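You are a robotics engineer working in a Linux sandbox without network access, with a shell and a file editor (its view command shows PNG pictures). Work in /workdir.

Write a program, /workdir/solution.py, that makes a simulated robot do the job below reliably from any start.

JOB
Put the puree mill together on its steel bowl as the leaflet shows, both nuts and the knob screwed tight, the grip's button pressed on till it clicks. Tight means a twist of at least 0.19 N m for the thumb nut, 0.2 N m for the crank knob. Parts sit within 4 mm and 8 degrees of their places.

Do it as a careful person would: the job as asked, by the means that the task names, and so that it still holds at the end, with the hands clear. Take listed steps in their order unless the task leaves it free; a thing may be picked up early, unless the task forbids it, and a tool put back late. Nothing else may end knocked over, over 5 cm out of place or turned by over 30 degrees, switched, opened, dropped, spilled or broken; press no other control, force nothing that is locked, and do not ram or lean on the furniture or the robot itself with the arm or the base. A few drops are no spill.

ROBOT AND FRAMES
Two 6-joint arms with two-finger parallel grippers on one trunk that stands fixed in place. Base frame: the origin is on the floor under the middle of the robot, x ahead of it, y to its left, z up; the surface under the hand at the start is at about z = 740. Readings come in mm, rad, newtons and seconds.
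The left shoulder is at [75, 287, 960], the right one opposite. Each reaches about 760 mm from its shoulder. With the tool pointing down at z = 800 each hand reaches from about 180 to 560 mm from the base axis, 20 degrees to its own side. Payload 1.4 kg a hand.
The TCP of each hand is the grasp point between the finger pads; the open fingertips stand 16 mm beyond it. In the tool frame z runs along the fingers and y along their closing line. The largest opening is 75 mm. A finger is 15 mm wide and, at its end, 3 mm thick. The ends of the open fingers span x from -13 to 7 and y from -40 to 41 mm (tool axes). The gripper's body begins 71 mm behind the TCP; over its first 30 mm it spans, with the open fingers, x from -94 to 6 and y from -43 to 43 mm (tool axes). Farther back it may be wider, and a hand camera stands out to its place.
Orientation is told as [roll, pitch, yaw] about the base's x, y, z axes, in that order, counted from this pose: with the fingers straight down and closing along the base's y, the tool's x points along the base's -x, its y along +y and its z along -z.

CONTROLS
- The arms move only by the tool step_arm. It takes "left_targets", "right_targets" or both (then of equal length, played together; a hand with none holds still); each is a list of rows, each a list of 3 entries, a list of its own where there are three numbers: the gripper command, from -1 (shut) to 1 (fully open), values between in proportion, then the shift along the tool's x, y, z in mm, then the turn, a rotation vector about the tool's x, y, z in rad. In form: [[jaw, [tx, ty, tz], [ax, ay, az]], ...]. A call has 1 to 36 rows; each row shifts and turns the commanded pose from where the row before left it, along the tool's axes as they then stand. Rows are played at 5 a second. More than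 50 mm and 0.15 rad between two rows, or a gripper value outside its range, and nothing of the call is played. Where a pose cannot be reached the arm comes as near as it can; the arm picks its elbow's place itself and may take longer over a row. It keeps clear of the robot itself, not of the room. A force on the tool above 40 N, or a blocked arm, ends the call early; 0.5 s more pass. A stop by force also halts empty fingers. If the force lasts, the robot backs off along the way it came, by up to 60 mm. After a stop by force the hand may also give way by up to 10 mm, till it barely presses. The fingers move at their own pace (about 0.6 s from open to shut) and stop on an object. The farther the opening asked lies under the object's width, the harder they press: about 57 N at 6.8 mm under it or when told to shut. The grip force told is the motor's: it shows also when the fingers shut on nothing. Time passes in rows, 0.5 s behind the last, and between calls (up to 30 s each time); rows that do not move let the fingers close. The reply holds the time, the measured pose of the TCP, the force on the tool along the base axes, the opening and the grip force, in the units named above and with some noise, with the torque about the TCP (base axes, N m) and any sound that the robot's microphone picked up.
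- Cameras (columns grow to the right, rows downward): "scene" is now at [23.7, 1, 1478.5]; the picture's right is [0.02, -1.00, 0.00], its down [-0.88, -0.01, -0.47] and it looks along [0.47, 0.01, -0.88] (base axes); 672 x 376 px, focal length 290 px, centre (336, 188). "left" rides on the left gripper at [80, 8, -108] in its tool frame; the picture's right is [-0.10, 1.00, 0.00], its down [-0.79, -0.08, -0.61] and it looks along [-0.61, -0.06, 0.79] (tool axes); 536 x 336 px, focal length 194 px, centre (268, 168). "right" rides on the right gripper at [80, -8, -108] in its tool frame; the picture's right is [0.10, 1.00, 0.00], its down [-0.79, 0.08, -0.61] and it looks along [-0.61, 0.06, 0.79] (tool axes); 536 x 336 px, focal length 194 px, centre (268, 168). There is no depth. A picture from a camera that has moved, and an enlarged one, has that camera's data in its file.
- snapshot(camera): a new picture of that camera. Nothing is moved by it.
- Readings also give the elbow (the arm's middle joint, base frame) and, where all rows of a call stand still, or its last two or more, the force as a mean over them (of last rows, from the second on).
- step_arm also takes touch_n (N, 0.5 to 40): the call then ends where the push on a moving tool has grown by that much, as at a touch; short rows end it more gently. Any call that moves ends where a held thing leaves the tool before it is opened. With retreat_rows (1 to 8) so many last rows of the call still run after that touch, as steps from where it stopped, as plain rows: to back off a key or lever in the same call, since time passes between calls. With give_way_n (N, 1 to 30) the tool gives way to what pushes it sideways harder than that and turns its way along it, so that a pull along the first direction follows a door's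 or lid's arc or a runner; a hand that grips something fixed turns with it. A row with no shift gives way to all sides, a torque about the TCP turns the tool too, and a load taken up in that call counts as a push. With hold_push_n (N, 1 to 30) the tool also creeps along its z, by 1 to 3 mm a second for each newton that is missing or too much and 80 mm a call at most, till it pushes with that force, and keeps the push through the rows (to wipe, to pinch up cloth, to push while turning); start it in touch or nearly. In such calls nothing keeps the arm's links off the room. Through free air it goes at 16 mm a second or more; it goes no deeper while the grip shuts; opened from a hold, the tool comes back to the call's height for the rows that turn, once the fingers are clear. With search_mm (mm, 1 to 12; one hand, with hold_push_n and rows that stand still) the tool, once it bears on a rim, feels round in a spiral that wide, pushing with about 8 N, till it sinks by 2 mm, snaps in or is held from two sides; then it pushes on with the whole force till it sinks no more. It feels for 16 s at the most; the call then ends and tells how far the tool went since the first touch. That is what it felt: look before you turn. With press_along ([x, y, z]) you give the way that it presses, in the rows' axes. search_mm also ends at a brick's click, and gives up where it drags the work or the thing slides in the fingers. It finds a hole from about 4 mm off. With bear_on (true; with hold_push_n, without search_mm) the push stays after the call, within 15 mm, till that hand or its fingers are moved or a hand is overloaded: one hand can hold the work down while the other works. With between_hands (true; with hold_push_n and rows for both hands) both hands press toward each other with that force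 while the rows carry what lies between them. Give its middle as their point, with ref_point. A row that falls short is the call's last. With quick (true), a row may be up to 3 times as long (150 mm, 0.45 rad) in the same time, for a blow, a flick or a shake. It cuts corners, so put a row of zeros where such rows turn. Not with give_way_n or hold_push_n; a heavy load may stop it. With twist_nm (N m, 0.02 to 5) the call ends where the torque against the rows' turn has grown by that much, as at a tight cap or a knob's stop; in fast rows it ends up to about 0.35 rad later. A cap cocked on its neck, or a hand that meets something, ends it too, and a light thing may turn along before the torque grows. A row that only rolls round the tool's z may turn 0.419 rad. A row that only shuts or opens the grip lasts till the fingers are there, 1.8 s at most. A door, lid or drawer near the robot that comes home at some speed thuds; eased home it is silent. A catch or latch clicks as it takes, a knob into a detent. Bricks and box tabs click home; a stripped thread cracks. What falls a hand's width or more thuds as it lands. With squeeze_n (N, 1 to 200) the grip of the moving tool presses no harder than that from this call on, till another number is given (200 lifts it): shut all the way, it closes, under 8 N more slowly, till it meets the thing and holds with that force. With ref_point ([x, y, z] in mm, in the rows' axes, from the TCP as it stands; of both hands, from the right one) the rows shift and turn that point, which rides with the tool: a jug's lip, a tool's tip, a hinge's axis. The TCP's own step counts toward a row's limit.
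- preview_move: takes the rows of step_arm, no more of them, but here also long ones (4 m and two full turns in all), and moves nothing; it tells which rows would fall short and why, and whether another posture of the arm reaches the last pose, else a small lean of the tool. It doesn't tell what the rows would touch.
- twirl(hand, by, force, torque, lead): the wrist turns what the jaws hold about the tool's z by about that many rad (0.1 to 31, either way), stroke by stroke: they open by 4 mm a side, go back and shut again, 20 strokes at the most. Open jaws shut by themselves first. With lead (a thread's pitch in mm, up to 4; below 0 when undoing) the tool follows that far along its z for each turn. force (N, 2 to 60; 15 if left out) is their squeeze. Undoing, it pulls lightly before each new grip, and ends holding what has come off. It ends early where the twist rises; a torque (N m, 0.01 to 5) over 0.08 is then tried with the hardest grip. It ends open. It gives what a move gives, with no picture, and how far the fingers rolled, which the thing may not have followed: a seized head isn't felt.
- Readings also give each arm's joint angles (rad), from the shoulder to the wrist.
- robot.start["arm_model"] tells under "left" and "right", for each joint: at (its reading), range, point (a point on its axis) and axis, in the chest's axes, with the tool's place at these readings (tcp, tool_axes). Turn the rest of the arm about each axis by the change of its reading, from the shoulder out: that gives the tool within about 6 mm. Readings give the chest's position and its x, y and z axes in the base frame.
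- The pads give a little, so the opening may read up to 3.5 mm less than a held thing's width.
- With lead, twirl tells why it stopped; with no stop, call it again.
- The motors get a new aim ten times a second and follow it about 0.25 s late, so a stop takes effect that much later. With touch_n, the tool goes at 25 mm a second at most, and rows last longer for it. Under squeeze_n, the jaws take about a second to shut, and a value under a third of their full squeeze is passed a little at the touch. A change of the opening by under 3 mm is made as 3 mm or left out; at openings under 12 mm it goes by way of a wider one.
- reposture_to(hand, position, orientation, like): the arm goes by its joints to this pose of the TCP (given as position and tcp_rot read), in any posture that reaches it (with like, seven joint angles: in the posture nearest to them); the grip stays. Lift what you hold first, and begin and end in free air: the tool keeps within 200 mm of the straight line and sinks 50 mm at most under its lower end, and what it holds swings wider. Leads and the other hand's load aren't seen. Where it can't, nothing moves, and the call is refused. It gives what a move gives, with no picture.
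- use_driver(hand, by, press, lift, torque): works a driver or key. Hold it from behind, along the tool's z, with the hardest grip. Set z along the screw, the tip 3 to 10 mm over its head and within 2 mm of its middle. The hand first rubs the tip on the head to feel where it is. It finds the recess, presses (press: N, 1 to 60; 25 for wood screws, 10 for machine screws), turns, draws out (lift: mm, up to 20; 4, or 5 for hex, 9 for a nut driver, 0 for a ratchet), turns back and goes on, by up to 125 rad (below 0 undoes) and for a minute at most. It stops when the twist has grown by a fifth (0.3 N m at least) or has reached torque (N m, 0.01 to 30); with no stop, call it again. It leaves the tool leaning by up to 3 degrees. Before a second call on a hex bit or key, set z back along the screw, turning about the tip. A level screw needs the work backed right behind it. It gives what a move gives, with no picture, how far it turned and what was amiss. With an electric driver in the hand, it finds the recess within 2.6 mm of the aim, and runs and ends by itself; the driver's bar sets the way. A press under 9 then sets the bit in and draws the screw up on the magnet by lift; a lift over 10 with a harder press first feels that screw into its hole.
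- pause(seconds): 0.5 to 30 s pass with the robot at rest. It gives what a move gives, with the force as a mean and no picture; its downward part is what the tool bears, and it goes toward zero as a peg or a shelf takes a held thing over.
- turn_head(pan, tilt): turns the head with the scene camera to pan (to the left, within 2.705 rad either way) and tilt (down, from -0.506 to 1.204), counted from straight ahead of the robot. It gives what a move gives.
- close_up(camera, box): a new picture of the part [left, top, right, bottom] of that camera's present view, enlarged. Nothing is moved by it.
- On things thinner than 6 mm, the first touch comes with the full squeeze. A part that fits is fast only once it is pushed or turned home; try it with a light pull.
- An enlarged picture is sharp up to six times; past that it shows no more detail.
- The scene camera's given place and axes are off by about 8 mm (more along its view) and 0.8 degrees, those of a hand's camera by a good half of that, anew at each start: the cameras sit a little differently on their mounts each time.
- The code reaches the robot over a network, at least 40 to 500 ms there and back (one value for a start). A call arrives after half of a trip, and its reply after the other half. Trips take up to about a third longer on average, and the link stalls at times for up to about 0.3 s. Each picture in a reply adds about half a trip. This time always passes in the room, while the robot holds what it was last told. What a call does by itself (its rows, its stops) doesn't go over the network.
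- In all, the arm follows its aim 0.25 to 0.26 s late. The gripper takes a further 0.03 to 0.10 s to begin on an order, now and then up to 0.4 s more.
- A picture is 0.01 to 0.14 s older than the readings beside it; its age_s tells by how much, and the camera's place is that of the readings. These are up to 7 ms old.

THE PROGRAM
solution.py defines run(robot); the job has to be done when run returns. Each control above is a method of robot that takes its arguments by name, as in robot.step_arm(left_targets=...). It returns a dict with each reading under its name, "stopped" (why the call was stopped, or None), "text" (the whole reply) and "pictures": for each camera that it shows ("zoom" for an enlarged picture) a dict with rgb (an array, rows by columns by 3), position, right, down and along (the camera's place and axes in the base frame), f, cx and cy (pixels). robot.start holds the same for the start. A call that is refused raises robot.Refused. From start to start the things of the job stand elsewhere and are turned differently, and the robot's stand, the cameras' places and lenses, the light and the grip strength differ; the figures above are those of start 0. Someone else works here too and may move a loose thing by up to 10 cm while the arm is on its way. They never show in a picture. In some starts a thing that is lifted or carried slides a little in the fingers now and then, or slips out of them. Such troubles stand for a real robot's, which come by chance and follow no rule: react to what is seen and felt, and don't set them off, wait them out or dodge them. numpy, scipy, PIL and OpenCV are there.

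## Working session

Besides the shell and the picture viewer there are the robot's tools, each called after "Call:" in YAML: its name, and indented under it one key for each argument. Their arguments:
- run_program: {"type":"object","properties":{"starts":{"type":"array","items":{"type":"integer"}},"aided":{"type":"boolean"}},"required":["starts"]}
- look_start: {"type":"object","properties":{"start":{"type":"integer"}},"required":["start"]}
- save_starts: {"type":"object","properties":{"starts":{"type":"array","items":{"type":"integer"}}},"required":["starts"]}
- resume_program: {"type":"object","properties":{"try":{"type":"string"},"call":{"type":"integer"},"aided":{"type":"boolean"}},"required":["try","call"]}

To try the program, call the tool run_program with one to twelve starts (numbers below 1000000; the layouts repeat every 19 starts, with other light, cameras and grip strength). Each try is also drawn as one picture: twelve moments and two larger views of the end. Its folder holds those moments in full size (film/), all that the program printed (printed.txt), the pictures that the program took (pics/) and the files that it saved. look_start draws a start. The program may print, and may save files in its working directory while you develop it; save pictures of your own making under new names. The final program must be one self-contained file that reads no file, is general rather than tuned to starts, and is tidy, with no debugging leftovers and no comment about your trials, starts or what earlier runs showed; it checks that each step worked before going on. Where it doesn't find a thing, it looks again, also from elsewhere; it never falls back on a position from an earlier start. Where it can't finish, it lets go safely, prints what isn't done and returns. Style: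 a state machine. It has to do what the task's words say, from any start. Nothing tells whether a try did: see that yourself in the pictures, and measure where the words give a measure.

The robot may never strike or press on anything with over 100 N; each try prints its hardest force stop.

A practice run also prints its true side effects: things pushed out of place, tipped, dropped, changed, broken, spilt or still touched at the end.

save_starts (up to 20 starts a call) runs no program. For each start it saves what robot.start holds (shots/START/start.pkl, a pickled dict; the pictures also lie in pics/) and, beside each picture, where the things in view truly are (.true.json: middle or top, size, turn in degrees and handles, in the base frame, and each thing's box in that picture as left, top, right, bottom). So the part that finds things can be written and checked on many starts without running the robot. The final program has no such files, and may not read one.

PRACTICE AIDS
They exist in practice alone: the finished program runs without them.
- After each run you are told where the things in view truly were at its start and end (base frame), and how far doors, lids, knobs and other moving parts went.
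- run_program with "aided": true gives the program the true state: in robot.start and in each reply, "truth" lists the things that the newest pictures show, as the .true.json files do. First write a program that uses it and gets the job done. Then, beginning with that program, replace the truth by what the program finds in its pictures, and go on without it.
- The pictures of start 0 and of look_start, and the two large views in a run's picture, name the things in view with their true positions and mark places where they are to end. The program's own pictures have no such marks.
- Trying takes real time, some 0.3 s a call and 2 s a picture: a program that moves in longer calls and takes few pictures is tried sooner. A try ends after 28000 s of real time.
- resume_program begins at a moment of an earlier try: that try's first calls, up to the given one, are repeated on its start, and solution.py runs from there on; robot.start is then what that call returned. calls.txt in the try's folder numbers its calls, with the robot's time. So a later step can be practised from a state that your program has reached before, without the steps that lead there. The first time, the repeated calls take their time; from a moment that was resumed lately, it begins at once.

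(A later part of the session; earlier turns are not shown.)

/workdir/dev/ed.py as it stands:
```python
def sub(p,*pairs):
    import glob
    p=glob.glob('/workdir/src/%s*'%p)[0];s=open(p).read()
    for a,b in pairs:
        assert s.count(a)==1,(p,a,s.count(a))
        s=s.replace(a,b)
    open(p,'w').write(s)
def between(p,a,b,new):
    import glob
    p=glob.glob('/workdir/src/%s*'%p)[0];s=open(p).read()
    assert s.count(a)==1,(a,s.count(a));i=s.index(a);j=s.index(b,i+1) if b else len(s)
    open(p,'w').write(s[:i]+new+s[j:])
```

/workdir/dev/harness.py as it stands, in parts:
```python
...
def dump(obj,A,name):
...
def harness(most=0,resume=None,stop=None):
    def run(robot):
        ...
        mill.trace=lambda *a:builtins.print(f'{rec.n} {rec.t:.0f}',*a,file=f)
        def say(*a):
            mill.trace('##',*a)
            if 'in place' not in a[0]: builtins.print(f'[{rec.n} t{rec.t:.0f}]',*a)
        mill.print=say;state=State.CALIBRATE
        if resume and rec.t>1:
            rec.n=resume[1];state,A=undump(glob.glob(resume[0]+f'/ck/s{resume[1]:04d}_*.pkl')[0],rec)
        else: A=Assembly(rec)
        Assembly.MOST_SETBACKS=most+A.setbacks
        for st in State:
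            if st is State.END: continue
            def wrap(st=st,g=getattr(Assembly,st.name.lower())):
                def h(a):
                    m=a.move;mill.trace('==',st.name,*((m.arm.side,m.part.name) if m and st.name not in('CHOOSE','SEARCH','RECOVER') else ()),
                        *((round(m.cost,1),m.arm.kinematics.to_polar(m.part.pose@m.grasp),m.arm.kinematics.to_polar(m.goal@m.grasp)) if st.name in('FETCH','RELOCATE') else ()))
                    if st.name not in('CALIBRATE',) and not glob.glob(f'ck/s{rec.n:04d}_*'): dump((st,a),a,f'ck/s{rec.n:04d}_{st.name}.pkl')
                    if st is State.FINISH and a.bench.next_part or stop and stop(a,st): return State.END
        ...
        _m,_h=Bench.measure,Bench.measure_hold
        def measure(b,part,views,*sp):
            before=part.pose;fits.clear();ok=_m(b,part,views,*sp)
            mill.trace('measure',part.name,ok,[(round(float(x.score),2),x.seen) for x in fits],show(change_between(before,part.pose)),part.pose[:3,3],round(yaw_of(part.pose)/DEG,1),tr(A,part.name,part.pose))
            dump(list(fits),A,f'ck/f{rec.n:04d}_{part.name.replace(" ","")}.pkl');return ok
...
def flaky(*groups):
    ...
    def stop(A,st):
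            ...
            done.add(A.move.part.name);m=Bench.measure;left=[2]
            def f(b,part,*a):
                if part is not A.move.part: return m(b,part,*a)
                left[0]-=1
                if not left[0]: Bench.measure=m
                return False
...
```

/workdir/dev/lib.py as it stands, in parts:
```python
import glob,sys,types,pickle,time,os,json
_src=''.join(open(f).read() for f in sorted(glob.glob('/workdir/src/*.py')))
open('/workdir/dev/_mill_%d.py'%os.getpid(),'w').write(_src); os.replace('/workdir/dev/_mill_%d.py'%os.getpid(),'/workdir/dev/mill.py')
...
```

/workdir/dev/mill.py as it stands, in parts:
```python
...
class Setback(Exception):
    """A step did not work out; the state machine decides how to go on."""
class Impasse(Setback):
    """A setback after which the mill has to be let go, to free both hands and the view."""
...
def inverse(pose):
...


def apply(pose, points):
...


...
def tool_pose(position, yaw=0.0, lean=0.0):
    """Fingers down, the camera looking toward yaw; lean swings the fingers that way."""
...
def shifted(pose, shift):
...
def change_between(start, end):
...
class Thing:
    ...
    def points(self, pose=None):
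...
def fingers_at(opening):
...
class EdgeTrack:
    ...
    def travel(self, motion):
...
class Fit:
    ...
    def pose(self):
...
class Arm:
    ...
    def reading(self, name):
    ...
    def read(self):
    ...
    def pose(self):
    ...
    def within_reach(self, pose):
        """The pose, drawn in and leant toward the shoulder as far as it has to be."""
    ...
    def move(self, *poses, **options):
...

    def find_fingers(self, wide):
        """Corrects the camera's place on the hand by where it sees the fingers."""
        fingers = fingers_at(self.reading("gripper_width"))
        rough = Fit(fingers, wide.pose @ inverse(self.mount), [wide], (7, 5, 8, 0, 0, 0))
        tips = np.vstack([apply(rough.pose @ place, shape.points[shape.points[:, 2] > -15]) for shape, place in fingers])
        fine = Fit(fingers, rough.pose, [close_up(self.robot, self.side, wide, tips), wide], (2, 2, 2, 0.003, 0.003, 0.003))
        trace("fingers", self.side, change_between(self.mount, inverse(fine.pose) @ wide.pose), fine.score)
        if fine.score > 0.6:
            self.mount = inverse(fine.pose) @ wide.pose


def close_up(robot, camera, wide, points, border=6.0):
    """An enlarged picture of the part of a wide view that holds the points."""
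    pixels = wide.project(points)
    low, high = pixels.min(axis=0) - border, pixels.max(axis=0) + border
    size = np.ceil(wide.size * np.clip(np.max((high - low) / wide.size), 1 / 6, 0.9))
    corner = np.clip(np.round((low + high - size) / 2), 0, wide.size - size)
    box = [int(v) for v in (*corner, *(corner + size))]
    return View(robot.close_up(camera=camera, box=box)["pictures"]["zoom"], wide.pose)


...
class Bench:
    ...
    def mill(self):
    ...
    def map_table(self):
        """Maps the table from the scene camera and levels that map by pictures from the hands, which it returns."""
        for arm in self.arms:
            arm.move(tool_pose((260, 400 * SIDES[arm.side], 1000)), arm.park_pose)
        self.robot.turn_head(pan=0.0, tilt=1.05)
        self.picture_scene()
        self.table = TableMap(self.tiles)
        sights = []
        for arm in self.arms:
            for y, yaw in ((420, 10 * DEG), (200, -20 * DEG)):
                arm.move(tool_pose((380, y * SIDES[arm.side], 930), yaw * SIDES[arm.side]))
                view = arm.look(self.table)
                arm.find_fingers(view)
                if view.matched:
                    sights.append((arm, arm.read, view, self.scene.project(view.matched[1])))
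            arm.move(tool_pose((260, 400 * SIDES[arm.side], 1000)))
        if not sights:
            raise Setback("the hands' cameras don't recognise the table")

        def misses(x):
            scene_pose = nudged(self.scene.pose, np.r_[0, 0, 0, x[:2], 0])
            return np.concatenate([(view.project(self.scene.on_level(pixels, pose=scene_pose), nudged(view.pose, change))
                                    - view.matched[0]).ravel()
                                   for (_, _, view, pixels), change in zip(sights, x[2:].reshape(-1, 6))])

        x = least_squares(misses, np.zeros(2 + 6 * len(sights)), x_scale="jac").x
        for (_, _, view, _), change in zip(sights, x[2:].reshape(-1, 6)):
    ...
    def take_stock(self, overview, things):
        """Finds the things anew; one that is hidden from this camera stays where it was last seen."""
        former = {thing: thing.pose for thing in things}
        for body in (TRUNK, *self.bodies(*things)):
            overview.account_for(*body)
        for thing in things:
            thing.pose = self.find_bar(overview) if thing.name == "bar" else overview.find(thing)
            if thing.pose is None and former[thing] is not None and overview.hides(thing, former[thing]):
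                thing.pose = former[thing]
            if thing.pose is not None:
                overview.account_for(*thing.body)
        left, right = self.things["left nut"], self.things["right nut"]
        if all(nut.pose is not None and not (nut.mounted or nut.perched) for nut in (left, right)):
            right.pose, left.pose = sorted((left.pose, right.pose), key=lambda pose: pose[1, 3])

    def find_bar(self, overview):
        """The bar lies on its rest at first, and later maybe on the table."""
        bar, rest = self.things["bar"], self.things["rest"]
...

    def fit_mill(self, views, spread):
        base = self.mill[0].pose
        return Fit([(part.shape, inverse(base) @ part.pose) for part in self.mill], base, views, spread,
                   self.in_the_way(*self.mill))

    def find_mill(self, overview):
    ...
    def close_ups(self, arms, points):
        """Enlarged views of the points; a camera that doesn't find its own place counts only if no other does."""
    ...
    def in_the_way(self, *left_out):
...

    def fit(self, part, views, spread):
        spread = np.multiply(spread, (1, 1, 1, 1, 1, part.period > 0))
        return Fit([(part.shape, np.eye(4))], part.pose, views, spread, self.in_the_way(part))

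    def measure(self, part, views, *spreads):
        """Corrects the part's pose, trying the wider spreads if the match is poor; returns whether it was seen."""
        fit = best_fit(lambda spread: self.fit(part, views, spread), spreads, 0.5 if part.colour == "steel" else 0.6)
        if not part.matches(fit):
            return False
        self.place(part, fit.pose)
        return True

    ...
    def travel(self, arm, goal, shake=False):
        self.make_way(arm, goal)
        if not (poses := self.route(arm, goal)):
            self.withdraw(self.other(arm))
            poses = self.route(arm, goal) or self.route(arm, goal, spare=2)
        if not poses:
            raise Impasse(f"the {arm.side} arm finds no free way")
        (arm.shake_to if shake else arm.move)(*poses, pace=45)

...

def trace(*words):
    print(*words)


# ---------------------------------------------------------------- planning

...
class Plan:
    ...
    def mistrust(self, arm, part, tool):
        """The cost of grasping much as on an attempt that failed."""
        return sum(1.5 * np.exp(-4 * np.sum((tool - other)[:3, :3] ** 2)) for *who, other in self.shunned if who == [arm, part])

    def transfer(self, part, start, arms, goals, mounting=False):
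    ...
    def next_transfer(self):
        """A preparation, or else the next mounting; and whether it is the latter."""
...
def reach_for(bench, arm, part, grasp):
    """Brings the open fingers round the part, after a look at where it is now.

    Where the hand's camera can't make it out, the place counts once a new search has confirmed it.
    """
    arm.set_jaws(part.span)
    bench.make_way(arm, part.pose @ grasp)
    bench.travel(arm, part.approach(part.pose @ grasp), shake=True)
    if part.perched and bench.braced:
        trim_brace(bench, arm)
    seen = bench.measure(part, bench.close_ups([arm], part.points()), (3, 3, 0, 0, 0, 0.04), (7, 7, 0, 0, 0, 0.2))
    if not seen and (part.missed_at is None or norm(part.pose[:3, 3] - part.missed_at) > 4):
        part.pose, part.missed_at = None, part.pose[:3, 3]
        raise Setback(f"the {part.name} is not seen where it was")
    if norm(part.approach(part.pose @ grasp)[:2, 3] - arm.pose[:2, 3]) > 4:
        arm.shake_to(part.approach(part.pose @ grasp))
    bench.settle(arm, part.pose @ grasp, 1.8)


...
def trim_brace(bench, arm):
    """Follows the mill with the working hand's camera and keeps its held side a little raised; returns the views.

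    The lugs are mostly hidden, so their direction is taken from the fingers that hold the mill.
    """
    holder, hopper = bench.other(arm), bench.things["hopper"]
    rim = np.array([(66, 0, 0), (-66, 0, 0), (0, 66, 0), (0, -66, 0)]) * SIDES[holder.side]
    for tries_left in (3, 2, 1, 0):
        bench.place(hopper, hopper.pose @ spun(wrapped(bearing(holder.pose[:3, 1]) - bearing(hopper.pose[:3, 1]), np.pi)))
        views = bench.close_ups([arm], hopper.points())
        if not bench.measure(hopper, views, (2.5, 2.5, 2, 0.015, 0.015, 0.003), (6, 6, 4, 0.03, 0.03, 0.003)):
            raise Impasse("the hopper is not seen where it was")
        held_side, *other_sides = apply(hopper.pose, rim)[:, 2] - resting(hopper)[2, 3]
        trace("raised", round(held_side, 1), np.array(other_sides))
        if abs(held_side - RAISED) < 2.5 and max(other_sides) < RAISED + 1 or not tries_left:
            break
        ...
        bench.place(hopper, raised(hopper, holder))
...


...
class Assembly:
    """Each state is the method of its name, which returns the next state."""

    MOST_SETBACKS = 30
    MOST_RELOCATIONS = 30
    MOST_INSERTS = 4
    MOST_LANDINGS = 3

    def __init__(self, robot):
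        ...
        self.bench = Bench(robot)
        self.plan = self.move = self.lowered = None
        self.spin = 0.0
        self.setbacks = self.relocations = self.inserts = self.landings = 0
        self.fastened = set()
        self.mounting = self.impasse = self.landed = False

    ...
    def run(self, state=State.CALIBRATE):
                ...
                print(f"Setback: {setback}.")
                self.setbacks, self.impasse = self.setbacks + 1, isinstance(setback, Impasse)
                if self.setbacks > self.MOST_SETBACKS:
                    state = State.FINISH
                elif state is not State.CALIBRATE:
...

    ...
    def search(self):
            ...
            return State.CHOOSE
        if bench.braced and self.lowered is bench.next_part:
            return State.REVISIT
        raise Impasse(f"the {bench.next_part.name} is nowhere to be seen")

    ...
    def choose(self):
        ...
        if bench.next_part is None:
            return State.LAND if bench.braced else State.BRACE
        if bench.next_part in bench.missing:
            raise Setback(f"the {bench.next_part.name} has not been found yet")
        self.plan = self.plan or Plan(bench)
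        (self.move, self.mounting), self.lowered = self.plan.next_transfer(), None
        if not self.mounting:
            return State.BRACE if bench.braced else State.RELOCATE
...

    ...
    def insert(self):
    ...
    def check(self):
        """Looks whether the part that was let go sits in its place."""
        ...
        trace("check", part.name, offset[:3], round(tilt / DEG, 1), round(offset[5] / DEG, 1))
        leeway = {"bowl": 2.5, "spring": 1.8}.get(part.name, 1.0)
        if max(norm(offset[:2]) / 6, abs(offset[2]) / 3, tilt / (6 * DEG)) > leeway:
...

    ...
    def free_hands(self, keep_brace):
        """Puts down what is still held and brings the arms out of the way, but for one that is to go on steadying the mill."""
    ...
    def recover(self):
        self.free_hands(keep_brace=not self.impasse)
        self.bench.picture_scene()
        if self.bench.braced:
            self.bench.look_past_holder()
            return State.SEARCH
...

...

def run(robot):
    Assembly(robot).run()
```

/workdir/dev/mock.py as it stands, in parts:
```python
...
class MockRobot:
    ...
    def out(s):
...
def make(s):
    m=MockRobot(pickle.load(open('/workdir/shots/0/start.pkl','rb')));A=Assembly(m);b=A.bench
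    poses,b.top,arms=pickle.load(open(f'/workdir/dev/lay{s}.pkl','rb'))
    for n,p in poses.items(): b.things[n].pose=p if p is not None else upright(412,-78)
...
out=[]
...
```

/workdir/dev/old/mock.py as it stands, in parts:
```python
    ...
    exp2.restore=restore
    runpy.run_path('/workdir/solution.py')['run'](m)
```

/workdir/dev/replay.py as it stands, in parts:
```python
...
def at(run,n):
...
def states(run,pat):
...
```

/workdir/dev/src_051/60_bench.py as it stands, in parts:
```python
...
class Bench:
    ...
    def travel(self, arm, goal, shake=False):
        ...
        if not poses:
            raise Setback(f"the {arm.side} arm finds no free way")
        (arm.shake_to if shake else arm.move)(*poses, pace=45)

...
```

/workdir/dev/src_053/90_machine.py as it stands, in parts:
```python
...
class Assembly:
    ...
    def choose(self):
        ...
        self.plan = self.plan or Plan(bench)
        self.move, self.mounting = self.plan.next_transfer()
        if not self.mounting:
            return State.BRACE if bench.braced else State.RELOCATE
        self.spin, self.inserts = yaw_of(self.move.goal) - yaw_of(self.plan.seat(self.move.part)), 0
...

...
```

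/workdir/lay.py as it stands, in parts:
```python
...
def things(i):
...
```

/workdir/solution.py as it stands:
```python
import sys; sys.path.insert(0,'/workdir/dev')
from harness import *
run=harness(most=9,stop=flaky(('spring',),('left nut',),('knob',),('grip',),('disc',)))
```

```bash
cd /workdir/dev; cp -r ../src src_055; cat > /tmp/e1.py <<'EOF'
import sys; sys.path.insert(0,'/workdir/dev')
from ed import *
between('50','    def find_fingers','def close_up','''    def find_fingers(self, wide):
        """Corrects the camera's place on the hand by where it sees the fingers; returns whether it made them out."""
        fingers, guess = fingers_at(self.reading("gripper_width")), wide.pose @ inverse(self.mount)
        rough = max((Fit(fingers, shifted(guess, depth * wide.pose[:3, 2]), [wide], (5, 6, 5, 0, 0, 0))
                     for depth in (0, -12, 12, -24, 24)), key=lambda fit: fit.score)
        tips = np.vstack([apply(rough.pose @ place, shape.points[shape.points[:, 2] > -15]) for shape, place in fingers])
        fine = Fit(fingers, rough.pose, [close_up(self.robot, self.side, wide, tips), wide], (2, 2, 2, 0.003, 0.003, 0.003))
        trace("fingers", self.side, change_between(self.mount, inverse(fine.pose) @ wide.pose), fine.score)
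        if fine.score > 0.6:
            self.mount = inverse(fine.pose) @ wide.pose
        return fine.score > 0.6


''')
sub('60',('''        for arm in self.arms:
            for y, yaw in ((420, 10 * DEG), (200, -20 * DEG)):
''','''        for arm in self.arms:
            fingers_seen = False
            for y, yaw in ((420, 10 * DEG), (200, -20 * DEG)):
'''),
('                arm.find_fingers(view)\n','                fingers_seen |= arm.find_fingers(view)\n'),
('''            arm.move(tool_pose((260, 400 * SIDES[arm.side], 1000)))
        if not sights''','''            arm.move(tool_pose((260, 400 * SIDES[arm.side], 1000)))
            if not fingers_seen:
                raise Setback(f"the {arm.side} hand's camera doesn't make out the fingers")
        if not sights'''),
('''        if all(nut.pose is not None and not (nut.mounted or nut.perched) for nut in (left, right)):
            right.pose, left.pose = sorted((left.pose, right.pose), key=lambda pose: pose[1, 3])
''','''        if all(nut.pose is not None and not (nut.mounted or nut.perched) for nut in (left, right)):
            right.pose, left.pose = sorted((left.pose, right.pose), key=lambda pose: pose[1, 3])
        elif left in things and former[left] is None and former.get(right) is not None and right.pose is None:
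            right.pose, left.pose = left.pose, None
'''),
('''    def fit_mill(self, views, spread):
        base = self.mill[0].pose
        return Fit([(part.shape, inverse(base) @ part.pose) for part in self.mill], base, views, spread,
                   self.in_the_way(*self.mill))
''','''    def fit_mill(self, views, spread):
        return self.fit(self.mill[0], views, spread, self.mill[1:])
'''),
('''    def fit(self, part, views, spread):
        spread = np.multiply(spread, (1, 1, 1, 1, 1, part.period > 0))
        return Fit([(part.shape, np.eye(4))], part.pose, views, spread, self.in_the_way(part))

    def measure(self, part, views, *spreads):
''','''    def fit(self, part, views, spread, riders=()):
        """Fits the part, together with any that ride on it."""
        group = (part, *riders)
        spread = np.multiply(spread, (1, 1, 1, 1, 1, any(one.period for one in group)))
        return Fit([(one.shape, inverse(part.pose) @ one.pose) for one in group], part.pose, views, spread, self.in_the_way(*group))

    def measure(self, part, views, *spreads, riders=()):
'''),
('self.fit(part, views, spread), spreads','self.fit(part, views, spread, riders), spreads'),
('raise Impasse(f"the {arm.side} arm finds no free way")','raise Setback(f"the {arm.side} arm finds no free way")'))
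sub('80',('''    The lugs are mostly hidden, so their direction is taken from the fingers that hold the mill.
''','''    The lugs are mostly hidden, so their direction is taken from the fingers that hold the mill.  From over a nut,
    the hopper's tilt shows only in the bar and the shaft.
'''),
('''    for tries_left in (3, 2, 1, 0):
''','''    at_nut = bench.things["bar"].mounted and not bench.things["right nut"].mounted
    riders, swing = ([bench.things["bar"], bench.things["paddle"]], 0.008) if at_nut else ([], 0.003)
    spreads = (2.5, 2.5, 2, 0.015, 0.015, swing), (6, 6, 4, 0.03, 0.03, swing)
    for tries_left in (3, 2, 1, 0):
'''),
('''        if not bench.measure(hopper, views, (2.5, 2.5, 2, 0.015, 0.015, 0.003), (6, 6, 4, 0.03, 0.03, 0.003)):''',
'''        if not bench.measure(hopper, views, *spreads, riders=riders):'''),
('''    seen = bench.measure(part, bench.close_ups([arm], part.points()), (3, 3, 0, 0, 0, 0.04), (7, 7, 0, 0, 0, 0.2))
''','''    spreads = (3, 3, 2 * part.perched, 0, 0, 0.04), (7, 7, 4 * part.perched, 0, 0, 0.2)
    seen = bench.measure(part, bench.close_ups([arm], part.points()), *spreads)
'''))
sub('70',('''        return sum(1.5 * np.exp(-4 * np.sum((tool - other)[:3, :3] ** 2)) for *who, other in self.shunned if who == [arm, part])
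''','''        failures = sum(np.exp(-4 * np.sum((tool - other)[:3, :3] ** 2)) for *who, other in self.shunned if who == [arm, part])
        return min(failures + failures ** 2, 12)
'''))
sub('90',('''        self.setbacks = self.relocations = self.inserts = self.landings = 0
''','''        self.relocations = self.inserts = self.landings = 0
        self.setbacks = collections.Counter()
'''),
('self.mounting = self.impasse = self.landed = False','self.mounting = self.impasse = self.revisited = self.landed = False'),
('''                self.setbacks, self.impasse = self.setbacks + 1, isinstance(setback, Impasse)
                if self.setbacks > self.MOST_SETBACKS:
''','''                self.setbacks[str(setback)] += 1
                self.impasse = isinstance(setback, Impasse) or self.setbacks[str(setback)] % self.MOST_REPEATS == 0
                if sum(self.setbacks.values()) > self.MOST_SETBACKS:
'''),
('    MOST_RELOCATIONS = 30\n','    MOST_REPEATS = 3\n    MOST_RELOCATIONS = 30\n'),
('''        if bench.braced and self.lowered is bench.next_part:
            return State.REVISIT
''','''        if self.lowered is bench.next_part and self.lowered.braced and not bench.braced:
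            return State.BRACE
'''),
('''        self.lowered = None
        self.bench.travel(arm, arm.within_reach(shifted(self.seat @ grasp, (part.hover + 10) * UP)))
''','''        rise, self.revisited = part.hover + (30 if self.revisited else 10), True
        self.bench.travel(arm, arm.within_reach(shifted(self.seat @ grasp, rise * UP)))
'''),
('''        (self.move, self.mounting), self.lowered = self.plan.next_transfer(), None
''','''        self.move, self.mounting = self.plan.next_transfer()
        self.lowered, self.revisited = self.move.part if self.mounting and self.move.part.perched else None, False
'''),
('''            return State.LAND
        return State.FETCH if self.mounting''','''            return State.LAND
        if part.pose is None:
            return State.REVISIT
        return State.FETCH if self.mounting'''),
('''.get(part.name, 1.0)''','''.get(part.name, 1.3 if part.threaded else 1.0)'''),
('''        self.free_hands(keep_brace=not self.impasse)
''','''        self.free_hands(keep_brace=not self.impasse)
        if self.bench.braced and self.lowered in self.bench.missing and not self.revisited:
            return State.REVISIT
'''))
EOF
python3 /tmp/e1.py; sed -i 's/Assembly.MOST_SETBACKS=most+A.setbacks/Assembly.MOST_SETBACKS=most+sum(A.setbacks.values())/; s/def measure(b,part,views,\*sp):/def measure(b,part,views,*sp,**kw):/; s/ok=_m(b,part,views,\*sp)/ok=_m(b,part,views,*sp,**kw)/; s/def f(b,part,\*a):/def f(b,part,*a,**kw):/; s/return m(b,part,\*a)/return m(b,part,*a,**kw)/' harness.py; cat mock.py; grep -h fingers /workdir/runs/05*/trace.txt | awk '{print $NF}' | sort -n | head -20 | tr '\n' ' '
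```

```text
from lib import *
class MockRobot:
    class Refused(Exception): pass
    def __init__(s,start):
        s.start=start;s.r={k:v for k,v in start.items() if k not in('pictures','truth')};s.r.update(text='',stopped=None,heard='click');s.n=0;s.calls=0
        s.T={h:frame(Rotation.from_euler('xyz',start[h+'_tcp_rot']).as_matrix()@TOOL_DOWN,start[h+'_position']) for h in SIDES}
    def out(s):
        s.calls+=1
        for h,T in s.T.items(): s.r[h+'_position']=T[:3,3].copy();s.r[h+'_tcp_rot']=Rotation.from_matrix(T[:3,:3]@TOOL_DOWN).as_euler('xyz')
        return dict(s.r)
    def step_arm(s,**k):
        for h in SIDES:
            rows=k.get(h+'_targets',[])
            assert len(rows)<=36
            for j,t,a in rows:
                assert norm(np.array(t))<=50*(3 if k.get('quick') else 1) and norm(np.array(a))<=.15*(3 if k.get('quick') else 1)
                s.T[h]=s.T[h]@frame(turn(a),t);s.r[h+'_gripper_width']=max(12,(j+1)*37.5);s.r['time']+=.2;s.r[h+'_wrist_torque']=[0,0,.6 if j==-1 else .1];WATCH(s,h)
        s.n+='twist_nm' in k;s.r['stopped']='twist' if 'twist_nm' in k and s.n%10==0 else None
        s.r['time']=round(s.r['time']+.7,1)
        return s.out()
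    def __getattr__(s,n): return lambda **k:s.out()
CUR={}
def WATCH(s,h):
    A=CUR.get('A')
    if not A or not A.move or not os.environ.get('GAP'): return
    L,R=[a.balls(a.error.true_pose(s.T[a.side]),max(s.r[a.side+'_gripper_width'],a.brace or 28)) for a in A.bench.arms];g=gap_between(L,R);import inspect
    if g>=6: return
    k=A.move.part.name[:4]+'.'+h[0]+'.'+'/'.join([f.function for f in inspect.stack()[3:] if f.function not in('move','shake_to','run','<module>','set_jaws')][::-1][:2])
    if g<CUR['gaps'].get(k,8): CUR['gaps'][k]=round(float(g))
class FakeFit:
    def __init__(s,shapes,guess,views,spread,others=()): s.pose=s.guess=guess;s.change=np.zeros(6);s.score=.7;s.seen=300
fake=types.SimpleNamespace(matched=([1],[1]),pose=I4)
mill.Fit=FakeFit;Arm.look=lambda *a:fake;mill.close_up=lambda *a,**k:fake;Arm.grips=lambda *a:True;mill.trace=lambda *a:0
Bench.picture_scene=Bench.survey=lambda s:None
_wd=mill.work_down
def wd(b,arm,seat): _wd(b,arm,seat);arm.move(seat@inverse(arm.hold));return True
mill.work_down=wd;mill.RAISED=0
def make(s):
    m=MockRobot(pickle.load(open('/workdir/shots/0/start.pkl','rb')));A=Assembly(m);b=A.bench
    poses,b.top,arms=pickle.load(open(f'/workdir/dev/lay{s}.pkl','rb'))
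    for n,p in poses.items(): b.things[n].pose=p if p is not None else upright(412,-78)
    for a,x in zip(b.arms,arms): a.mount,a.error.samples,a.error.weights=x;a.move(tool_pose((260,400*SIDES[a.side],1000)))
    return A
out=[]
def say(t):
    if 'in place' not in t and 'tightened' not in t and 'click' not in t and 'assembled' not in t: out.append(t[:70])
mill.print=say;Assembly.MOST_SETBACKS=1
_nt=Plan.next_transfer
def nt(p):
    m,mount=_nt(p);k=m.arm.kinematics;lean=round(-k.to_polar(m.part.pose@m.grasp)[5]/DEG)
    if not mount or m.cost>LIM: out.append(f"{m.arm.side[0].upper()}:{m.part.name.replace('left ','l').replace('right ','r')}{'' if mount else '>'+'%d,%d'%tuple(m.goal[:2,3])}"+(f"(c{m.cost:.0f} l{lean} r{k.roll(m.part.pose@m.grasp):.1f},{k.roll(m.goal@m.grasp):.1f})" if m.cost>LIM else ''))
    return m,mount
Plan.next_transfer=nt;LIM=float(os.environ.get('LIM',7))
if __name__=='__main__':
    for s in map(int,sys.argv[1:]):
        out.clear();CUR.clear();A=make(s);CUR.update(A=A,gaps={});t=time.time();A.run(State.CHOOSE)
        print(s,f'cpu{time.time()-t:.0f} t{A.robot.r["time"]:.0f}',A.plan and A.plan.station[:2,3],*out,CUR['gaps'] or '',flush=True)
button. nut. nut. nut. spring. 0.4465542825983548 0.4541861755014656 0.828651611586527 0.8351717138003877 0.8370912091400905 0.8376803535782422 0.8379543104080618 0.8443154145891425 0.8464561941760883 0.8565252381623423 0.8578602153346331 0.8613893876289573 0.8620788676901496 0.8623362033624057 0.8683304471904967 
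```

```bash
cd /workdir/dev; cat > /tmp/t1.py <<'EOF'
import sys; sys.path.insert(0,'/workdir/dev')
from replay import *
mill.trace=lambda *a: print(*a) if a[0] in('check','raised') else None
for run in ('055/144','055/143','055/140'):
  for n in states(run,'== CHECK .* nut')[:2]:
    st,A=at(run,n)
    try: print(run,n,A.check())
    except Exception as e: print(run,n,repr(e))
EOF
python3 /tmp/t1.py 2>&1 | tail -30 & GAP=1 python3 mock.py 32 25; wait
```

```text
raised 1.1 [0.4  1.   0.52]
055/144 450 AssertionError((453, 'close_up', 'step_arm'))
raised 4.9 [0.1  2.34 2.67]
check left nut [ 0.27 -0.09  0.69] 0.4 -0.0
The left nut is in place.
055/143 549 State.CHOOSE
raised 2.8 [0.53 1.7  1.67]
check right nut [ 0.38 -0.31  0.1 ] 0.7 -0.0
The right nut is in place.
055/143 664 State.CHOOSE
raised 5.0 [0.02 0.44 4.6 ]
check left nut [-0.36 -0.7   0.81] 0.6 0.0
The left nut is in place.
055/140 481 State.CHOOSE
raised 7.0 [-0.18  3.19  3.59]
check right nut [ 0.2  -0.85  0.71] 0.5 -0.0
The right nut is in place.
055/140 585 State.CHOOSE
32 cpu55 t1114 [340.  10.] L:bar>410,330 R:rnut>380,-330 R:paddle>470,-375 R:spring>395,-240 L:lnut>395,270 L:knob>455,270 {'padd.r.insert/wd': 4, 'padd.r.release/let_go': 5, 'knob.l.insert/wd': -3, 'knob.l.screw/screw_down': -3, 'knob.l.screw/let_go': -1}
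25 cpu63 t1171 [340. -30.] L:lnut>440,300 L:crank>395,390 R:knob>395,-285 R:grip>320,45 L:grip>440,240 L:button>350,345 R:paddle>365,-375 {'disc.r.insert/settle': 5, 'padd.r.insert/settle': 4, 'padd.r.insert/wd': 4, 'padd.r.release/let_go': 6, 'knob.r.align/wind': 5, 'knob.r.insert/settle': 1, 'knob.r.insert/wd': 1, 'knob.r.screw/screw_down': -4, 'knob.r.screw/let_go': -4, 'grip.r.brace/take_brace': 1}
```

```bash
cd /workdir; cat src/20_table.py src/30_shapes.py
```

```text
# ---------------------------------------------------------------- pictures and the table map

class View:
    """A picture with its camera's pose and lens."""

    def __init__(self, picture, pose=None):
        self.rgb = np.asarray(picture["rgb"], np.uint8)
        self.f = picture["f"]
        self.centre = np.array([picture["cx"], picture["cy"]]) - 0.5
        self.size = np.array(self.rgb.shape[1::-1])
        axes = np.column_stack([picture["right"], picture["down"], picture["along"]])
        self.told_pose = frame(Rotation.from_matrix(axes).as_matrix(), picture["position"])
        self.pose = self.told_pose if pose is None else pose
        self.matched = None
        self.edge_cache = {}

    def smooth(self):
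        return blurred(self.rgb.astype(np.float32), 0.7)

    def edge_maps(self, step, border):
        """The strength of edges in each of eight directions, in cells of step pixels and with an empty border."""
        if (step, border) not in self.edge_cache:
            small = cv2.resize(self.smooth, None, fx=1 / step, fy=1 / step, interpolation=cv2.INTER_AREA)
            across, down = (cv2.Sobel(small, cv2.CV_32F, *order) / 8 for order in ((1, 0), (0, 1)))
            slopes = [norm(across * float(np.cos(angle)) + down * float(np.sin(angle))) for angle in np.arange(8) * np.pi / 8]
            self.edge_cache[step, border] = [
                np.pad(edge_strength(np.maximum(slopes[i] - slopes[i - 4], 0), small.mean(axis=2)), border) for i in range(8)]
        return self.edge_cache[step, border]

    def project(self, points, pose=None):
        local = apply(inverse(self.pose if pose is None else pose), points)
        return self.centre + self.f * local[..., :2] / np.maximum(local[..., 2:], 1.0)

    def rays(self, pixels, pose=None):
        flat = (np.asarray(pixels, float) - self.centre) / self.f
        rotation = (self.pose if pose is None else pose)[:3, :3]
        return flat @ rotation[:, :2].T + rotation[:, 2]

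    def on_level(self, pixels, z=TABLE_Z, pose=None):
        eye = (self.pose if pose is None else pose)[:3, 3]
        rays = self.rays(pixels, pose)
        return eye + rays * (z - eye[2]) / rays[..., 2:]

    def shows(self, pixels, border=0):
        return np.all((pixels >= border) & (pixels <= self.size - 1 - border), axis=-1)

    def from_above(self, corner, shape, z=TABLE_Z):
        """The picture laid on a level, 1 mm a cell (rows along x), and the cells it covers."""
        back = inverse(self.pose)
        lens = np.array([[self.f, 0, self.centre[0]], [0, self.f, self.centre[1]], [0, 0, 1]])
        warp = lens @ np.column_stack([back[:3, 1], back[:3, 0], apply(back, [*corner, z])])
        flags = cv2.INTER_LINEAR | cv2.WARP_INVERSE_MAP
        size = (int(shape[1]), int(shape[0]))
        covered = cv2.warpPerspective(np.full(self.rgb.shape[:2], 255, np.uint8), warp, size, flags=flags)
        depth = warp[2, 0] * np.arange(size[0]) + warp[2, 1] * np.arange(size[1])[:, None] + warp[2, 2]
        return cv2.warpPerspective(self.rgb, warp, size, flags=flags), (covered == 255) & (depth > 0)


def edge_strength(slope, brightness):
    """From 0 for grain to 1 for a clear edge."""
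    ratio = (slope / (2.0 + 0.03 * brightness)) ** 2
    return ratio / (1 + ratio)


def log_colours(rgb, sigma=1.0):
    return np.log(blurred(rgb.astype(np.float32), sigma) + 4)


def greenness(logs):
    return logs[..., 1] - 0.5 * (logs[..., 0] + logs[..., 2])


def speckle(rgb, covered):
    """The fine grain of the green table top at even contrast, and where it is seen."""
    logs = log_colours(rgb)
    grey = logs.mean(axis=2)
    bare = covered & (greenness(logs) > 0.07) & (np.abs(grey - blurred(grey, 2.3)) < 0.09)
    bare = cv2.erode(bare.astype(np.float32), np.ones((5, 5), np.uint8))

    def local_mean(values, sigma):
        return blurred(values * bare, sigma) / np.maximum(blurred(bare, sigma), 1e-3)

    grain = grey - local_mean(grey, 3.5)
    return np.clip(grain / np.sqrt(local_mean(grain ** 2, 8) + 1e-6), -2.5, 2.5) * bare, bare


class TableMap:
    """The table top seen from above; it locates any camera that sees enough of it."""

    CORNER = np.array([0, -900])
    SHAPE = np.array([1000, 1800])

    def __init__(self, views):
        grain, count = np.zeros((2, *self.SHAPE), np.float32)
        for view in views:
            part, bare = speckle(*view.from_above(self.CORNER, self.SHAPE))
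            grain += part
            count += bare
        self.grain = grain / np.maximum(count, 1)
        self.bare = count > 0

    def matches(self, view, reach, half, spacing):
        """Pixels of the view and the table points that they show, sought within reach."""
        eye = view.pose[:3, 3]
        span = np.clip(2.2 * (eye[2] - TABLE_Z), 200, 480)
        border = half + reach
        low = np.maximum(eye[:2] - span - self.CORNER, border).astype(int)
        high = np.minimum(eye[:2] + span - self.CORNER, self.SHAPE - border - 1).astype(int)
        grain, bare = speckle(*view.from_above(self.CORNER + low, high - low))
        filled = cv2.blur(bare, (2 * half + 1, 2 * half + 1))
        seen, true = [], []
        for row, col in itertools.product(*(range(half, n - half, spacing) for n in grain.shape)):
            if filled[row, col] < 0.75:
                continue
            r, c = low + (row, col)
            score = cv2.matchTemplate(self.grain[r - border:r + border + 1, c - border:c + border + 1],
                                      grain[row - half:row + half + 1, col - half:col + half + 1], cv2.TM_CCORR)
            i, j = np.unravel_index(score.argmax(), score.shape)
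            if 0 < min(i, j) and max(i, j) < 2 * reach and score[i, j] > 0.22 * (2 * half + 1) ** 2:
                offset = (i + peak_offset(*score[i - 1:i + 2, j]), j + peak_offset(*score[i, j - 1:j + 2]))
                seen.append([*(self.CORNER + (r, c)), TABLE_Z])
                true.append([*(self.CORNER + (r, c) + offset - reach), TABLE_Z])
        return view.project(np.reshape(seen, (-1, 3))), np.reshape(true, (-1, 3))

    def locate(self, view, reach):
        """Corrects view.pose; returns the matched pixels and points, or None with the pose kept."""
        guess = view.pose
        spacing = int(np.clip((guess[2, 3] - TABLE_Z) / 12, 8, 20))
        for stage in range(3):
            pixels, points = self.matches(view, 4, 14, spacing) if stage else self.matches(view, reach, 18, spacing + 8)
            if len(points) < 10:
                break
            warp, agree = cv2.findHomography(view.on_level(pixels)[:, :2], points[:, :2], cv2.RANSAC, 0.9 if stage else 2)
            if warp is None or agree.sum() < 10:
                break
            pixels, points = pixels[agree.ravel() > 0], points[agree.ravel() > 0]
            fit = least_squares(lambda x: (view.project(points, nudged(view.pose, x)) - pixels).ravel(),
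                                np.zeros(6), loss="soft_l1", f_scale=0.3, x_scale=[1, 1, 1, .005, .005, .005])
            view.pose = nudged(view.pose, fit.x)
            if stage and agree.sum() >= 40 and agree.mean() > 0.5 and norm(fit.x[:3]) < 1.5:
                return pixels, points
        view.pose = guess
        return None


# ---------------------------------------------------------------- shapes

class Outline:
    """Signed distance to a flat polygon, looked up in a grid."""

    MARGIN = 12.0

    def __init__(self, polygon, holes=()):
        polygon = np.array(polygon, float)
        self.low = polygon.min(axis=0) - self.MARGIN
        self.high = polygon.max(axis=0) + self.MARGIN
        self.cell = max(0.2, np.max(self.high - self.low) / 1200)
        inside = np.zeros(np.ceil((self.high - self.low) / self.cell).astype(int)[::-1] + 1, np.uint8)
        for points, value in [(polygon, 1)] + [(hole, 0) for hole in holes]:
            corners = np.round((np.array(points) - self.low) / self.cell * 16).astype(np.int32)
            cv2.fillPoly(inside, [corners], value, shift=4)
        self.grid = self.cell * (cv2.distanceTransform(1 - inside, cv2.DIST_L2, 5)
                                 - cv2.distanceTransform(inside, cv2.DIST_L2, 5) + inside)

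    def distance(self, points):
        near = np.clip(points, self.low, self.high)
        cells = np.round((near - self.low) / self.cell).astype(int)
        return self.grid[cells[:, 1], cells[:, 0]] + norm(points - near)


def ring_points(radius, centre=(0, 0), count=48, start=0.0, end=2 * np.pi):
    angles = np.linspace(start, end, count + 1)
    return np.column_stack([np.cos(angles), np.sin(angles)]) * radius + centre


def rectangle(x0, x1, y0, y1, rounding=0.0):
    corners = [(x1 - rounding, y1 - rounding), (x0 + rounding, y1 - rounding),
               (x0 + rounding, y0 + rounding), (x1 - rounding, y0 + rounding)]
    points = np.vstack([ring_points(rounding, corner, 5 if rounding else 0, i * np.pi / 2, (i + 1) * np.pi / 2)
                        for i, corner in enumerate(corners)])
    return np.vstack([points, points[:1]])


class Shape:
    """A rigid thing as solids, which hide and collide, and as the edges that pictures show of it."""

    def __init__(self):
        self.solids, self.cones = [], []
        self.points, self.tangents = np.zeros((2, 0, 3))

    def lathe(self, profile, centre=(0, 0)):
        """A solid turned about an upright axis; the profile is a list of (radius, height)."""
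        outline = Outline([(r or -3.0, z) for r, z in profile])
        self.solids.append(lambda p: outline.distance(np.column_stack([norm(p[:, :2] - centre), p[:, 2]])))
        return self

    def prism(self, polygon, low, high, holes=(), axes=(0, 1, 2)):
        outline = Outline(polygon, holes)

        def distance(points):
            flat = outline.distance(points[:, axes[:2]])
            along = np.maximum(low - points[:, axes[2]], points[:, axes[2]] - high)
            return np.where((flat > 0) & (along > 0), np.hypot(flat, along), np.maximum(flat, along))

        self.solids.append(distance)
        return self

    def edge(self, line, z=None, spacing=None):
        """An edge along a list of points, which are (x, y) if the level z is given."""
        line = np.array(line, float)
        if z is not None:
            line = np.column_stack([line, np.broadcast_to(z, len(line))])
        lengths = np.r_[0, np.cumsum(norm(np.diff(line, axis=0)))]
        spacing = spacing or np.clip(lengths[-1] / 100, 0.5, 2.0)
        marks = np.arange(spacing / 2, lengths[-1], spacing)
        points = np.column_stack([np.interp(marks, lengths, values) for values in line.T])
        tangents = unit(np.diff(line, axis=0))[np.searchsorted(lengths, marks) - 1]
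        self.points, self.tangents = np.vstack([self.points, points]), np.vstack([self.tangents, tangents])
        return self

    def rings(self, *rings, centre=(0, 0)):
        for radius, z in rings:
            self.edge(ring_points(radius, centre, 180), z)
        return self

    def flank(self, *profile, centre=(0, 0)):
        """A turned surface whose contour shows as an edge."""
        self.cones += [(np.array(centre, float), *a, *b) for a, b in zip(profile, profile[1:])]
        return self

    def reach(self):
        return norm(self.points).max()

    def distance(self, points):
        return np.min([solid(points) for solid in self.solids], axis=0)

    def edges_from(self, eye):
        points, tangents = [self.points], [self.tangents]
        for centre, r0, z0, r1, z1 in self.cones:
            offset = eye[:2] - centre
            cosine = (r0 + (r1 - r0) * (eye[2] - z0) / (z1 - z0)) / norm(offset)
            count = int(np.clip(abs(z1 - z0) / 0.5, 1, 40))
            share = (np.arange(count)[:, None] + 0.5) / count
            for side in (-1, 1) if abs(cosine) < 0.95 else ():
                outward = heading(bearing(offset) + side * np.arccos(cosine))
                start, end = (np.r_[centre, z] + r * outward for r, z in ((r0, z0), (r1, z1)))
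                points.append(start + share * (end - start))
                tangents.append(np.tile(unit(end - start), (count, 1)))
        return np.vstack(points), np.vstack(tangents)


def clearance(points, bodies):
    """Distance from each point to the nearest of the (shape, pose) bodies."""
    return np.min([shape.distance(apply(inverse(pose), points)) for shape, pose in bodies], axis=0)


def in_sight(points, eye, bodies, swell=-0.1):
    """Which points no body hides from the eye, if the bodies were thicker by swell."""
    rays, ranges = unit(eye - points), np.minimum(norm(eye - points) - 25, 400)
    travelled = np.full(len(points), 0.7)
    seen = np.ones(len(points), bool)
    active = np.arange(len(points))
    while len(active):
        room = clearance(points[active] + rays[active] * travelled[active, None], bodies)
        seen[active[room < swell]] = False
        travelled[active] += np.maximum(room, 0.6)
        active = active[(room >= swell) & (travelled[active] < ranges[active])]
    return seen
```

```bash
cd /workdir/dev; cat > build.py <<'EOF'
"""build.py [rec]: writes the single-file solution, with a recorder of the replies if asked."""
import glob,re,sys
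s=''.join(open(f).read() for f in sorted(glob.glob('/workdir/src/*.py')))
d='def trace(*words):\n    print(*words)\n\n\n';assert s.count(d)==1;s=s.replace(d,'')
s=re.sub(r'(?m)^ *trace\(.*\n','',s);assert 'trace' not in s
if 'rec' in sys.argv:
    s+='''

def run(robot):
    import builtins, pickle
    log = []

    class Recorder:
        start, Refused = robot.start, robot.Refused

        def __getattr__(self, name):
            def call(**k):
                try:
                    r = getattr(robot, name)(**k)
                except robot.Refused as e:
                    log.append((len(log) + 1, name, k, str(e)))
                    raise
                log.append((len(log) + 1, name, k, {**r, "pictures": {c: {a: b for a, b in p.items() if a != "rgb"} for c, p in (r.get("pictures") or {}).items()}}))
                return r
            return call

    globals()["print"] = lambda t: "in place" in t or builtins.print(len(log), t)
    try:
        Assembly(Recorder()).run()
    finally:
        pickle.dump((dict(robot.start), log), open("rec.pkl", "wb"))
'''
compile(s,'solution.py','exec');open('/workdir/solution.py','w').write(s);print(s.count('\n'),'lines')
EOF
python3 build.py rec; cp -r ../src src_056
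```

```text
2581 lines
```

Call:
run_program:
  starts: [201,202,203,204]

```text
start 201: the program ran to its end; ended at 1706 s after 879 calls; force stops 0; side effects: none; picture: runs/056_start201/film.png
truly, at the start (base frame, mm): mill bowl middle [495.0, 4.0, 777.0], turned 169.0 degrees; mill hopper middle [470.0, 288.0, 782.0], turned 111.0 degrees; sieve disc middle [512.0, -176.0, 757.0], turned 77.0 degrees; mill paddle middle [545.0, -333.0, 788.0], turned -108.0 degrees; mill spring middle [312.0, -243.0, 747.0], turned -119.0 degrees; thrust collar middle [209.0, 110.0, 743.0], turned 157.0 degrees; cross bar middle [310.0, 270.0, 757.0], turned -97.0 degrees; mill crank middle [249.0, -102.0, 767.0], turned 176.0 degrees; wooden grip middle [227.0, 8.0, 757.0], turned -43.0 degrees; thumb nut middle [261.0, 111.0, 747.0], turned 96.0 degrees; thumb nut middle [339.0, -85.0, 747.0], turned -111.0 degrees; crank knob middle [337.0, -1.0, 747.0], turned -151.0 degrees; grip button middle [358.0, -159.0, 747.0], turned -147.0 degrees; bar rest middle [310.0, 270.0, 747.0], turned -97.0 degrees; leaflet middle [718.0, -11.0, 873.0], turned -86.0 degrees
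truly, at the end (base frame, mm): mill bowl middle [321.0, 29.0, 777.0], turned 157.0 degrees; mill hopper middle [321.0, 30.0, 842.0], turned 72.0 degrees; sieve disc middle [322.0, 30.0, 820.0], turned 134.0 degrees; mill paddle middle [322.0, 30.0, 854.0], turned -23.0 degrees; mill spring middle [322.0, 29.0, 852.0], turned -86.0 degrees; thrust collar middle [322.0, 29.0, 862.0], turned 52.0 degrees; cross bar middle [322.0, 29.0, 869.0], turned -108.0 degrees; mill crank middle [314.0, 6.0, 905.0], turned -108.0 degrees; wooden grip middle [306.0, -18.0, 906.0], turned -50.0 degrees; thumb nut middle [347.0, 111.0, 879.0], turned 143.0 degrees; thumb nut middle [295.0, -52.0, 879.0], turned 4.0 degrees; crank knob middle [322.0, 29.0, 897.0], turned 143.0 degrees; grip button middle [306.0, -19.0, 931.0], turned -83.0 degrees; bar rest middle [310.0, 269.0, 747.0], turned -97.0 degrees
220 Setback: the paddle is not seen where it was.
438 The left nut is tightened with 0.43 N m.
539 The right nut is tightened with 0.32 N m.
793 The knob is tightened with 0.36 N m.
860 The button clicked.
879 The mill is assembled.

start 202: the program ran to its end; ended at 2031 s after 867 calls; force stops 0; side effects: none; picture: runs/056_start202/film.png
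truly, at the start (base frame, mm): mill bowl middle [457.0, 54.0, 777.0], turned -82.0 degrees; mill hopper middle [454.0, 325.0, 782.0], turned -100.0 degrees; sieve disc middle [350.0, -148.0, 757.0], turned -82.0 degrees; mill paddle middle [611.0, -285.0, 788.0], turned 168.0 degrees; mill spring middle [342.0, -18.0, 747.0], turned 28.0 degrees; thrust collar middle [204.0, 249.0, 743.0], turned 11.0 degrees; cross bar middle [298.0, 190.0, 757.0], turned -70.0 degrees; mill crank middle [308.0, -278.0, 767.0], turned 133.0 degrees; wooden grip middle [541.0, -130.0, 757.0], turned -83.0 degrees; thumb nut middle [526.0, 176.0, 747.0], turned 97.0 degrees; thumb nut middle [211.0, 159.0, 747.0], turned -54.0 degrees; crank knob middle [273.0, 52.0, 747.0], turned -75.0 degrees; grip button middle [205.0, -136.0, 747.0], turned 96.0 degrees; bar rest middle [298.0, 190.0, 747.0], turned -70.0 degrees; leaflet middle [722.0, 17.0, 873.0], turned -96.0 degrees
truly, at the end (base frame, mm): mill bowl middle [316.0, 19.0, 777.0], turned -108.0 degrees; mill hopper middle [315.0, 19.0, 842.0], turned -109.0 degrees; sieve disc middle [317.0, 20.0, 820.0], turned -33.0 degrees; mill paddle middle [317.0, 20.0, 854.0], turned -24.0 degrees; mill spring middle [317.0, 19.0, 852.0], turned 40.0 degrees; thrust collar middle [317.0, 19.0, 862.0], turned -97.0 degrees; cross bar middle [316.0, 19.0, 869.0], turned -109.0 degrees; mill crank middle [309.0, -3.0, 905.0], turned -109.0 degrees; wooden grip middle [300.0, -28.0, 906.0], turned -24.0 degrees; thumb nut middle [343.0, 101.0, 879.0], turned 169.0 degrees; thumb nut middle [288.0, -62.0, 879.0], turned 105.0 degrees; crank knob middle [316.0, 20.0, 897.0], turned -56.0 degrees; grip button middle [300.0, -28.0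, 931.0], turned 96.0 degrees
31 Setback: the spring is not seen where it was.
456 The left nut is tightened with 0.41 N m.
560 The right nut is tightened with 0.34 N m.
784 The knob is tightened with 0.32 N m.
848 The button clicked.
867 The mill is assembled.

start 203: the program ran to its end; ended at 1750 s after 880 calls; force stops 0; side effects: none; picture: runs/056_start203/film.png
truly, at the start (base frame, mm): mill bowl middle [586.0, -82.0, 777.0], turned -174.0 degrees; mill hopper middle [594.0, 151.0, 782.0], turned 9.0 degrees; sieve disc middle [507.0, -234.0, 757.0], turned -175.0 degrees; mill spring middle [417.0, -73.0, 747.0], turned -80.0 degrees; thrust collar middle [470.0, -106.0, 743.0], turned -106.0 degrees; cross bar middle [394.0, 139.0, 757.0], turned -95.0 degrees; mill crank middle [328.0, -380.0, 767.0], turned -10.0 degrees; wooden grip middle [481.0, -465.0, 757.0], turned 172.0 degrees; thumb nut middle [350.0, -84.0, 747.0], turned 103.0 degrees; thumb nut middle [322.0, 135.0, 747.0], turned 126.0 degrees; crank knob middle [360.0, -271.0, 747.0], turned 105.0 degrees; grip button middle [418.0, -291.0, 747.0], turned 66.0 degrees; bar rest middle [394.0, 139.0, 747.0], turned -95.0 degrees
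truly, at the end (base frame, mm): mill bowl middle [332.0, 10.0, 777.0], turned -139.0 degrees; mill hopper middle [331.0, 11.0, 842.0], turned -109.0 degrees; sieve disc middle [332.0, 12.0, 820.0], turned -74.0 degrees; mill paddle middle [332.0, 12.0, 854.0], turned -24.0 degrees; mill spring middle [333.0, 12.0, 851.0], turned -81.0 degrees; thrust collar middle [333.0, 12.0, 862.0], turned -70.0 degrees; cross bar middle [332.0, 12.0, 869.0], turned -109.0 degrees; mill crank middle [324.0, -11.0, 905.0], turned -109.0 degrees; wooden grip middle [316.0, -36.0, 907.0], turned -80.0 degrees; thumb nut middle [304.0, -71.0, 879.0], turned -174.0 degrees; thumb nut middle [359.0, 92.0, 879.0], turned -137.0 degrees; crank knob middle [332.0, 12.0, 897.0], turned 96.0 degrees; grip button middle [316.0, -36.0, 931.0], turned 143.0 degrees
194 Setback: the disc is not seen where it was.
451 The left nut is tightened with 0.43 N m.
553 The right nut is tightened with 0.31 N m.
782 The knob is tightened with 0.32 N m.
861 The button clicked.
880 The mill is assembled.

start 204: the program ran to its end; ended at 1593 s after 849 calls; force stops 0; side effects: none; picture: runs/056_start204/film.png
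truly, at the start (base frame, mm): mill bowl middle [523.0, 25.0, 777.0], turned 20.0 degrees; mill hopper middle [540.0, 242.0, 782.0], turned -95.0 degrees; sieve disc middle [486.0, -145.0, 757.0], turned -88.0 degrees; mill paddle middle [510.0, -412.0, 788.0], turned 85.0 degrees; mill spring middle [453.0, -238.0, 747.0], turned 166.0 degrees; thrust collar middle [312.0, 135.0, 743.0], turned -5.0 degrees; cross bar middle [380.0, 256.0, 757.0], turned -106.0 degrees; mill crank middle [372.0, -147.0, 767.0], turned -82.0 degrees; wooden grip middle [653.0, -223.0, 757.0], turned 18.0 degrees; thumb nut middle [303.0, -107.0, 747.0], turned 168.0 degrees; thumb nut middle [289.0, 74.0, 747.0], turned 144.0 degrees; crank knob middle [386.0, -282.0, 747.0], turned -104.0 degrees; grip button middle [542.0, -275.0, 747.0], turned 67.0 degrees; bar rest middle [380.0, 256.0, 747.0], turned -106.0 degrees
truly, at the end (base frame, mm): mill bowl middle [338.0, 25.0, 777.0], turned 1.0 degrees; mill hopper middle [337.0, 25.0, 842.0], turned -109.0 degrees; sieve disc middle [338.0, 26.0, 820.0], turned -32.0 degrees; mill paddle middle [338.0, 26.0, 854.0], turned -26.0 degrees; mill spring middle [339.0, 26.0, 852.0], turned -135.0 degrees; thrust collar middle [338.0, 26.0, 862.0], turned 17.0 degrees; cross bar middle [338.0, 25.0, 869.0], turned -109.0 degrees; mill crank middle [330.0, 3.0, 905.0], turned -111.0 degrees; wooden grip middle [320.0, -22.0, 906.0], turned 103.0 degrees; thumb nut middle [310.0, -56.0, 879.0], turned -77.0 degrees; thumb nut middle [365.0, 107.0, 879.0], turned 6.0 degrees; crank knob middle [338.0, 25.0, 897.0], turned -174.0 degrees; grip button middle [320.0, -22.0, 930.0], turned 129.0 degrees
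137 Setback: the right arm stopped: stopped in row 8 (right hand): the held thing left the tool; the commanded pose is now the measured one.
230 Setback: the right arm stopped: stopped in row 6 (right hand): the held thing left the tool; the commanded pose is now the measured one.
439 The left nut is tightened with 0.31 N m.
539 The right nut is tightened with 0.41 N m.
767 The knob is tightened with 0.32 N m.
830 The button clicked.
849 The mill is assembled.
```

```bash
ls /workdir/runs/056_start204 /workdir/runs/056_start204/film; ls /workdir/runs/056_start204/pics | tail -12
```

```text
/workdir/runs/056_start204:
calls.txt
film
film.png
pics
printed.txt
rec.pkl
solution.py

/workdir/runs/056_start204/film:
00_0s.png
01_45s.png
02_111s.png
03_175s.png
04_265s.png
05_371s.png
06_556s.png
07_765s.png
08_948s.png
09_1107s.png
10_1371s.png
11_1593s.png
891_zoom.json
891_zoom.png
892_zoom.json
892_zoom.png
900_left.json
900_left.png
901_right.json
901_right.png
902_zoom.json
902_zoom.png
903_zoom.json
903_zoom.png
```

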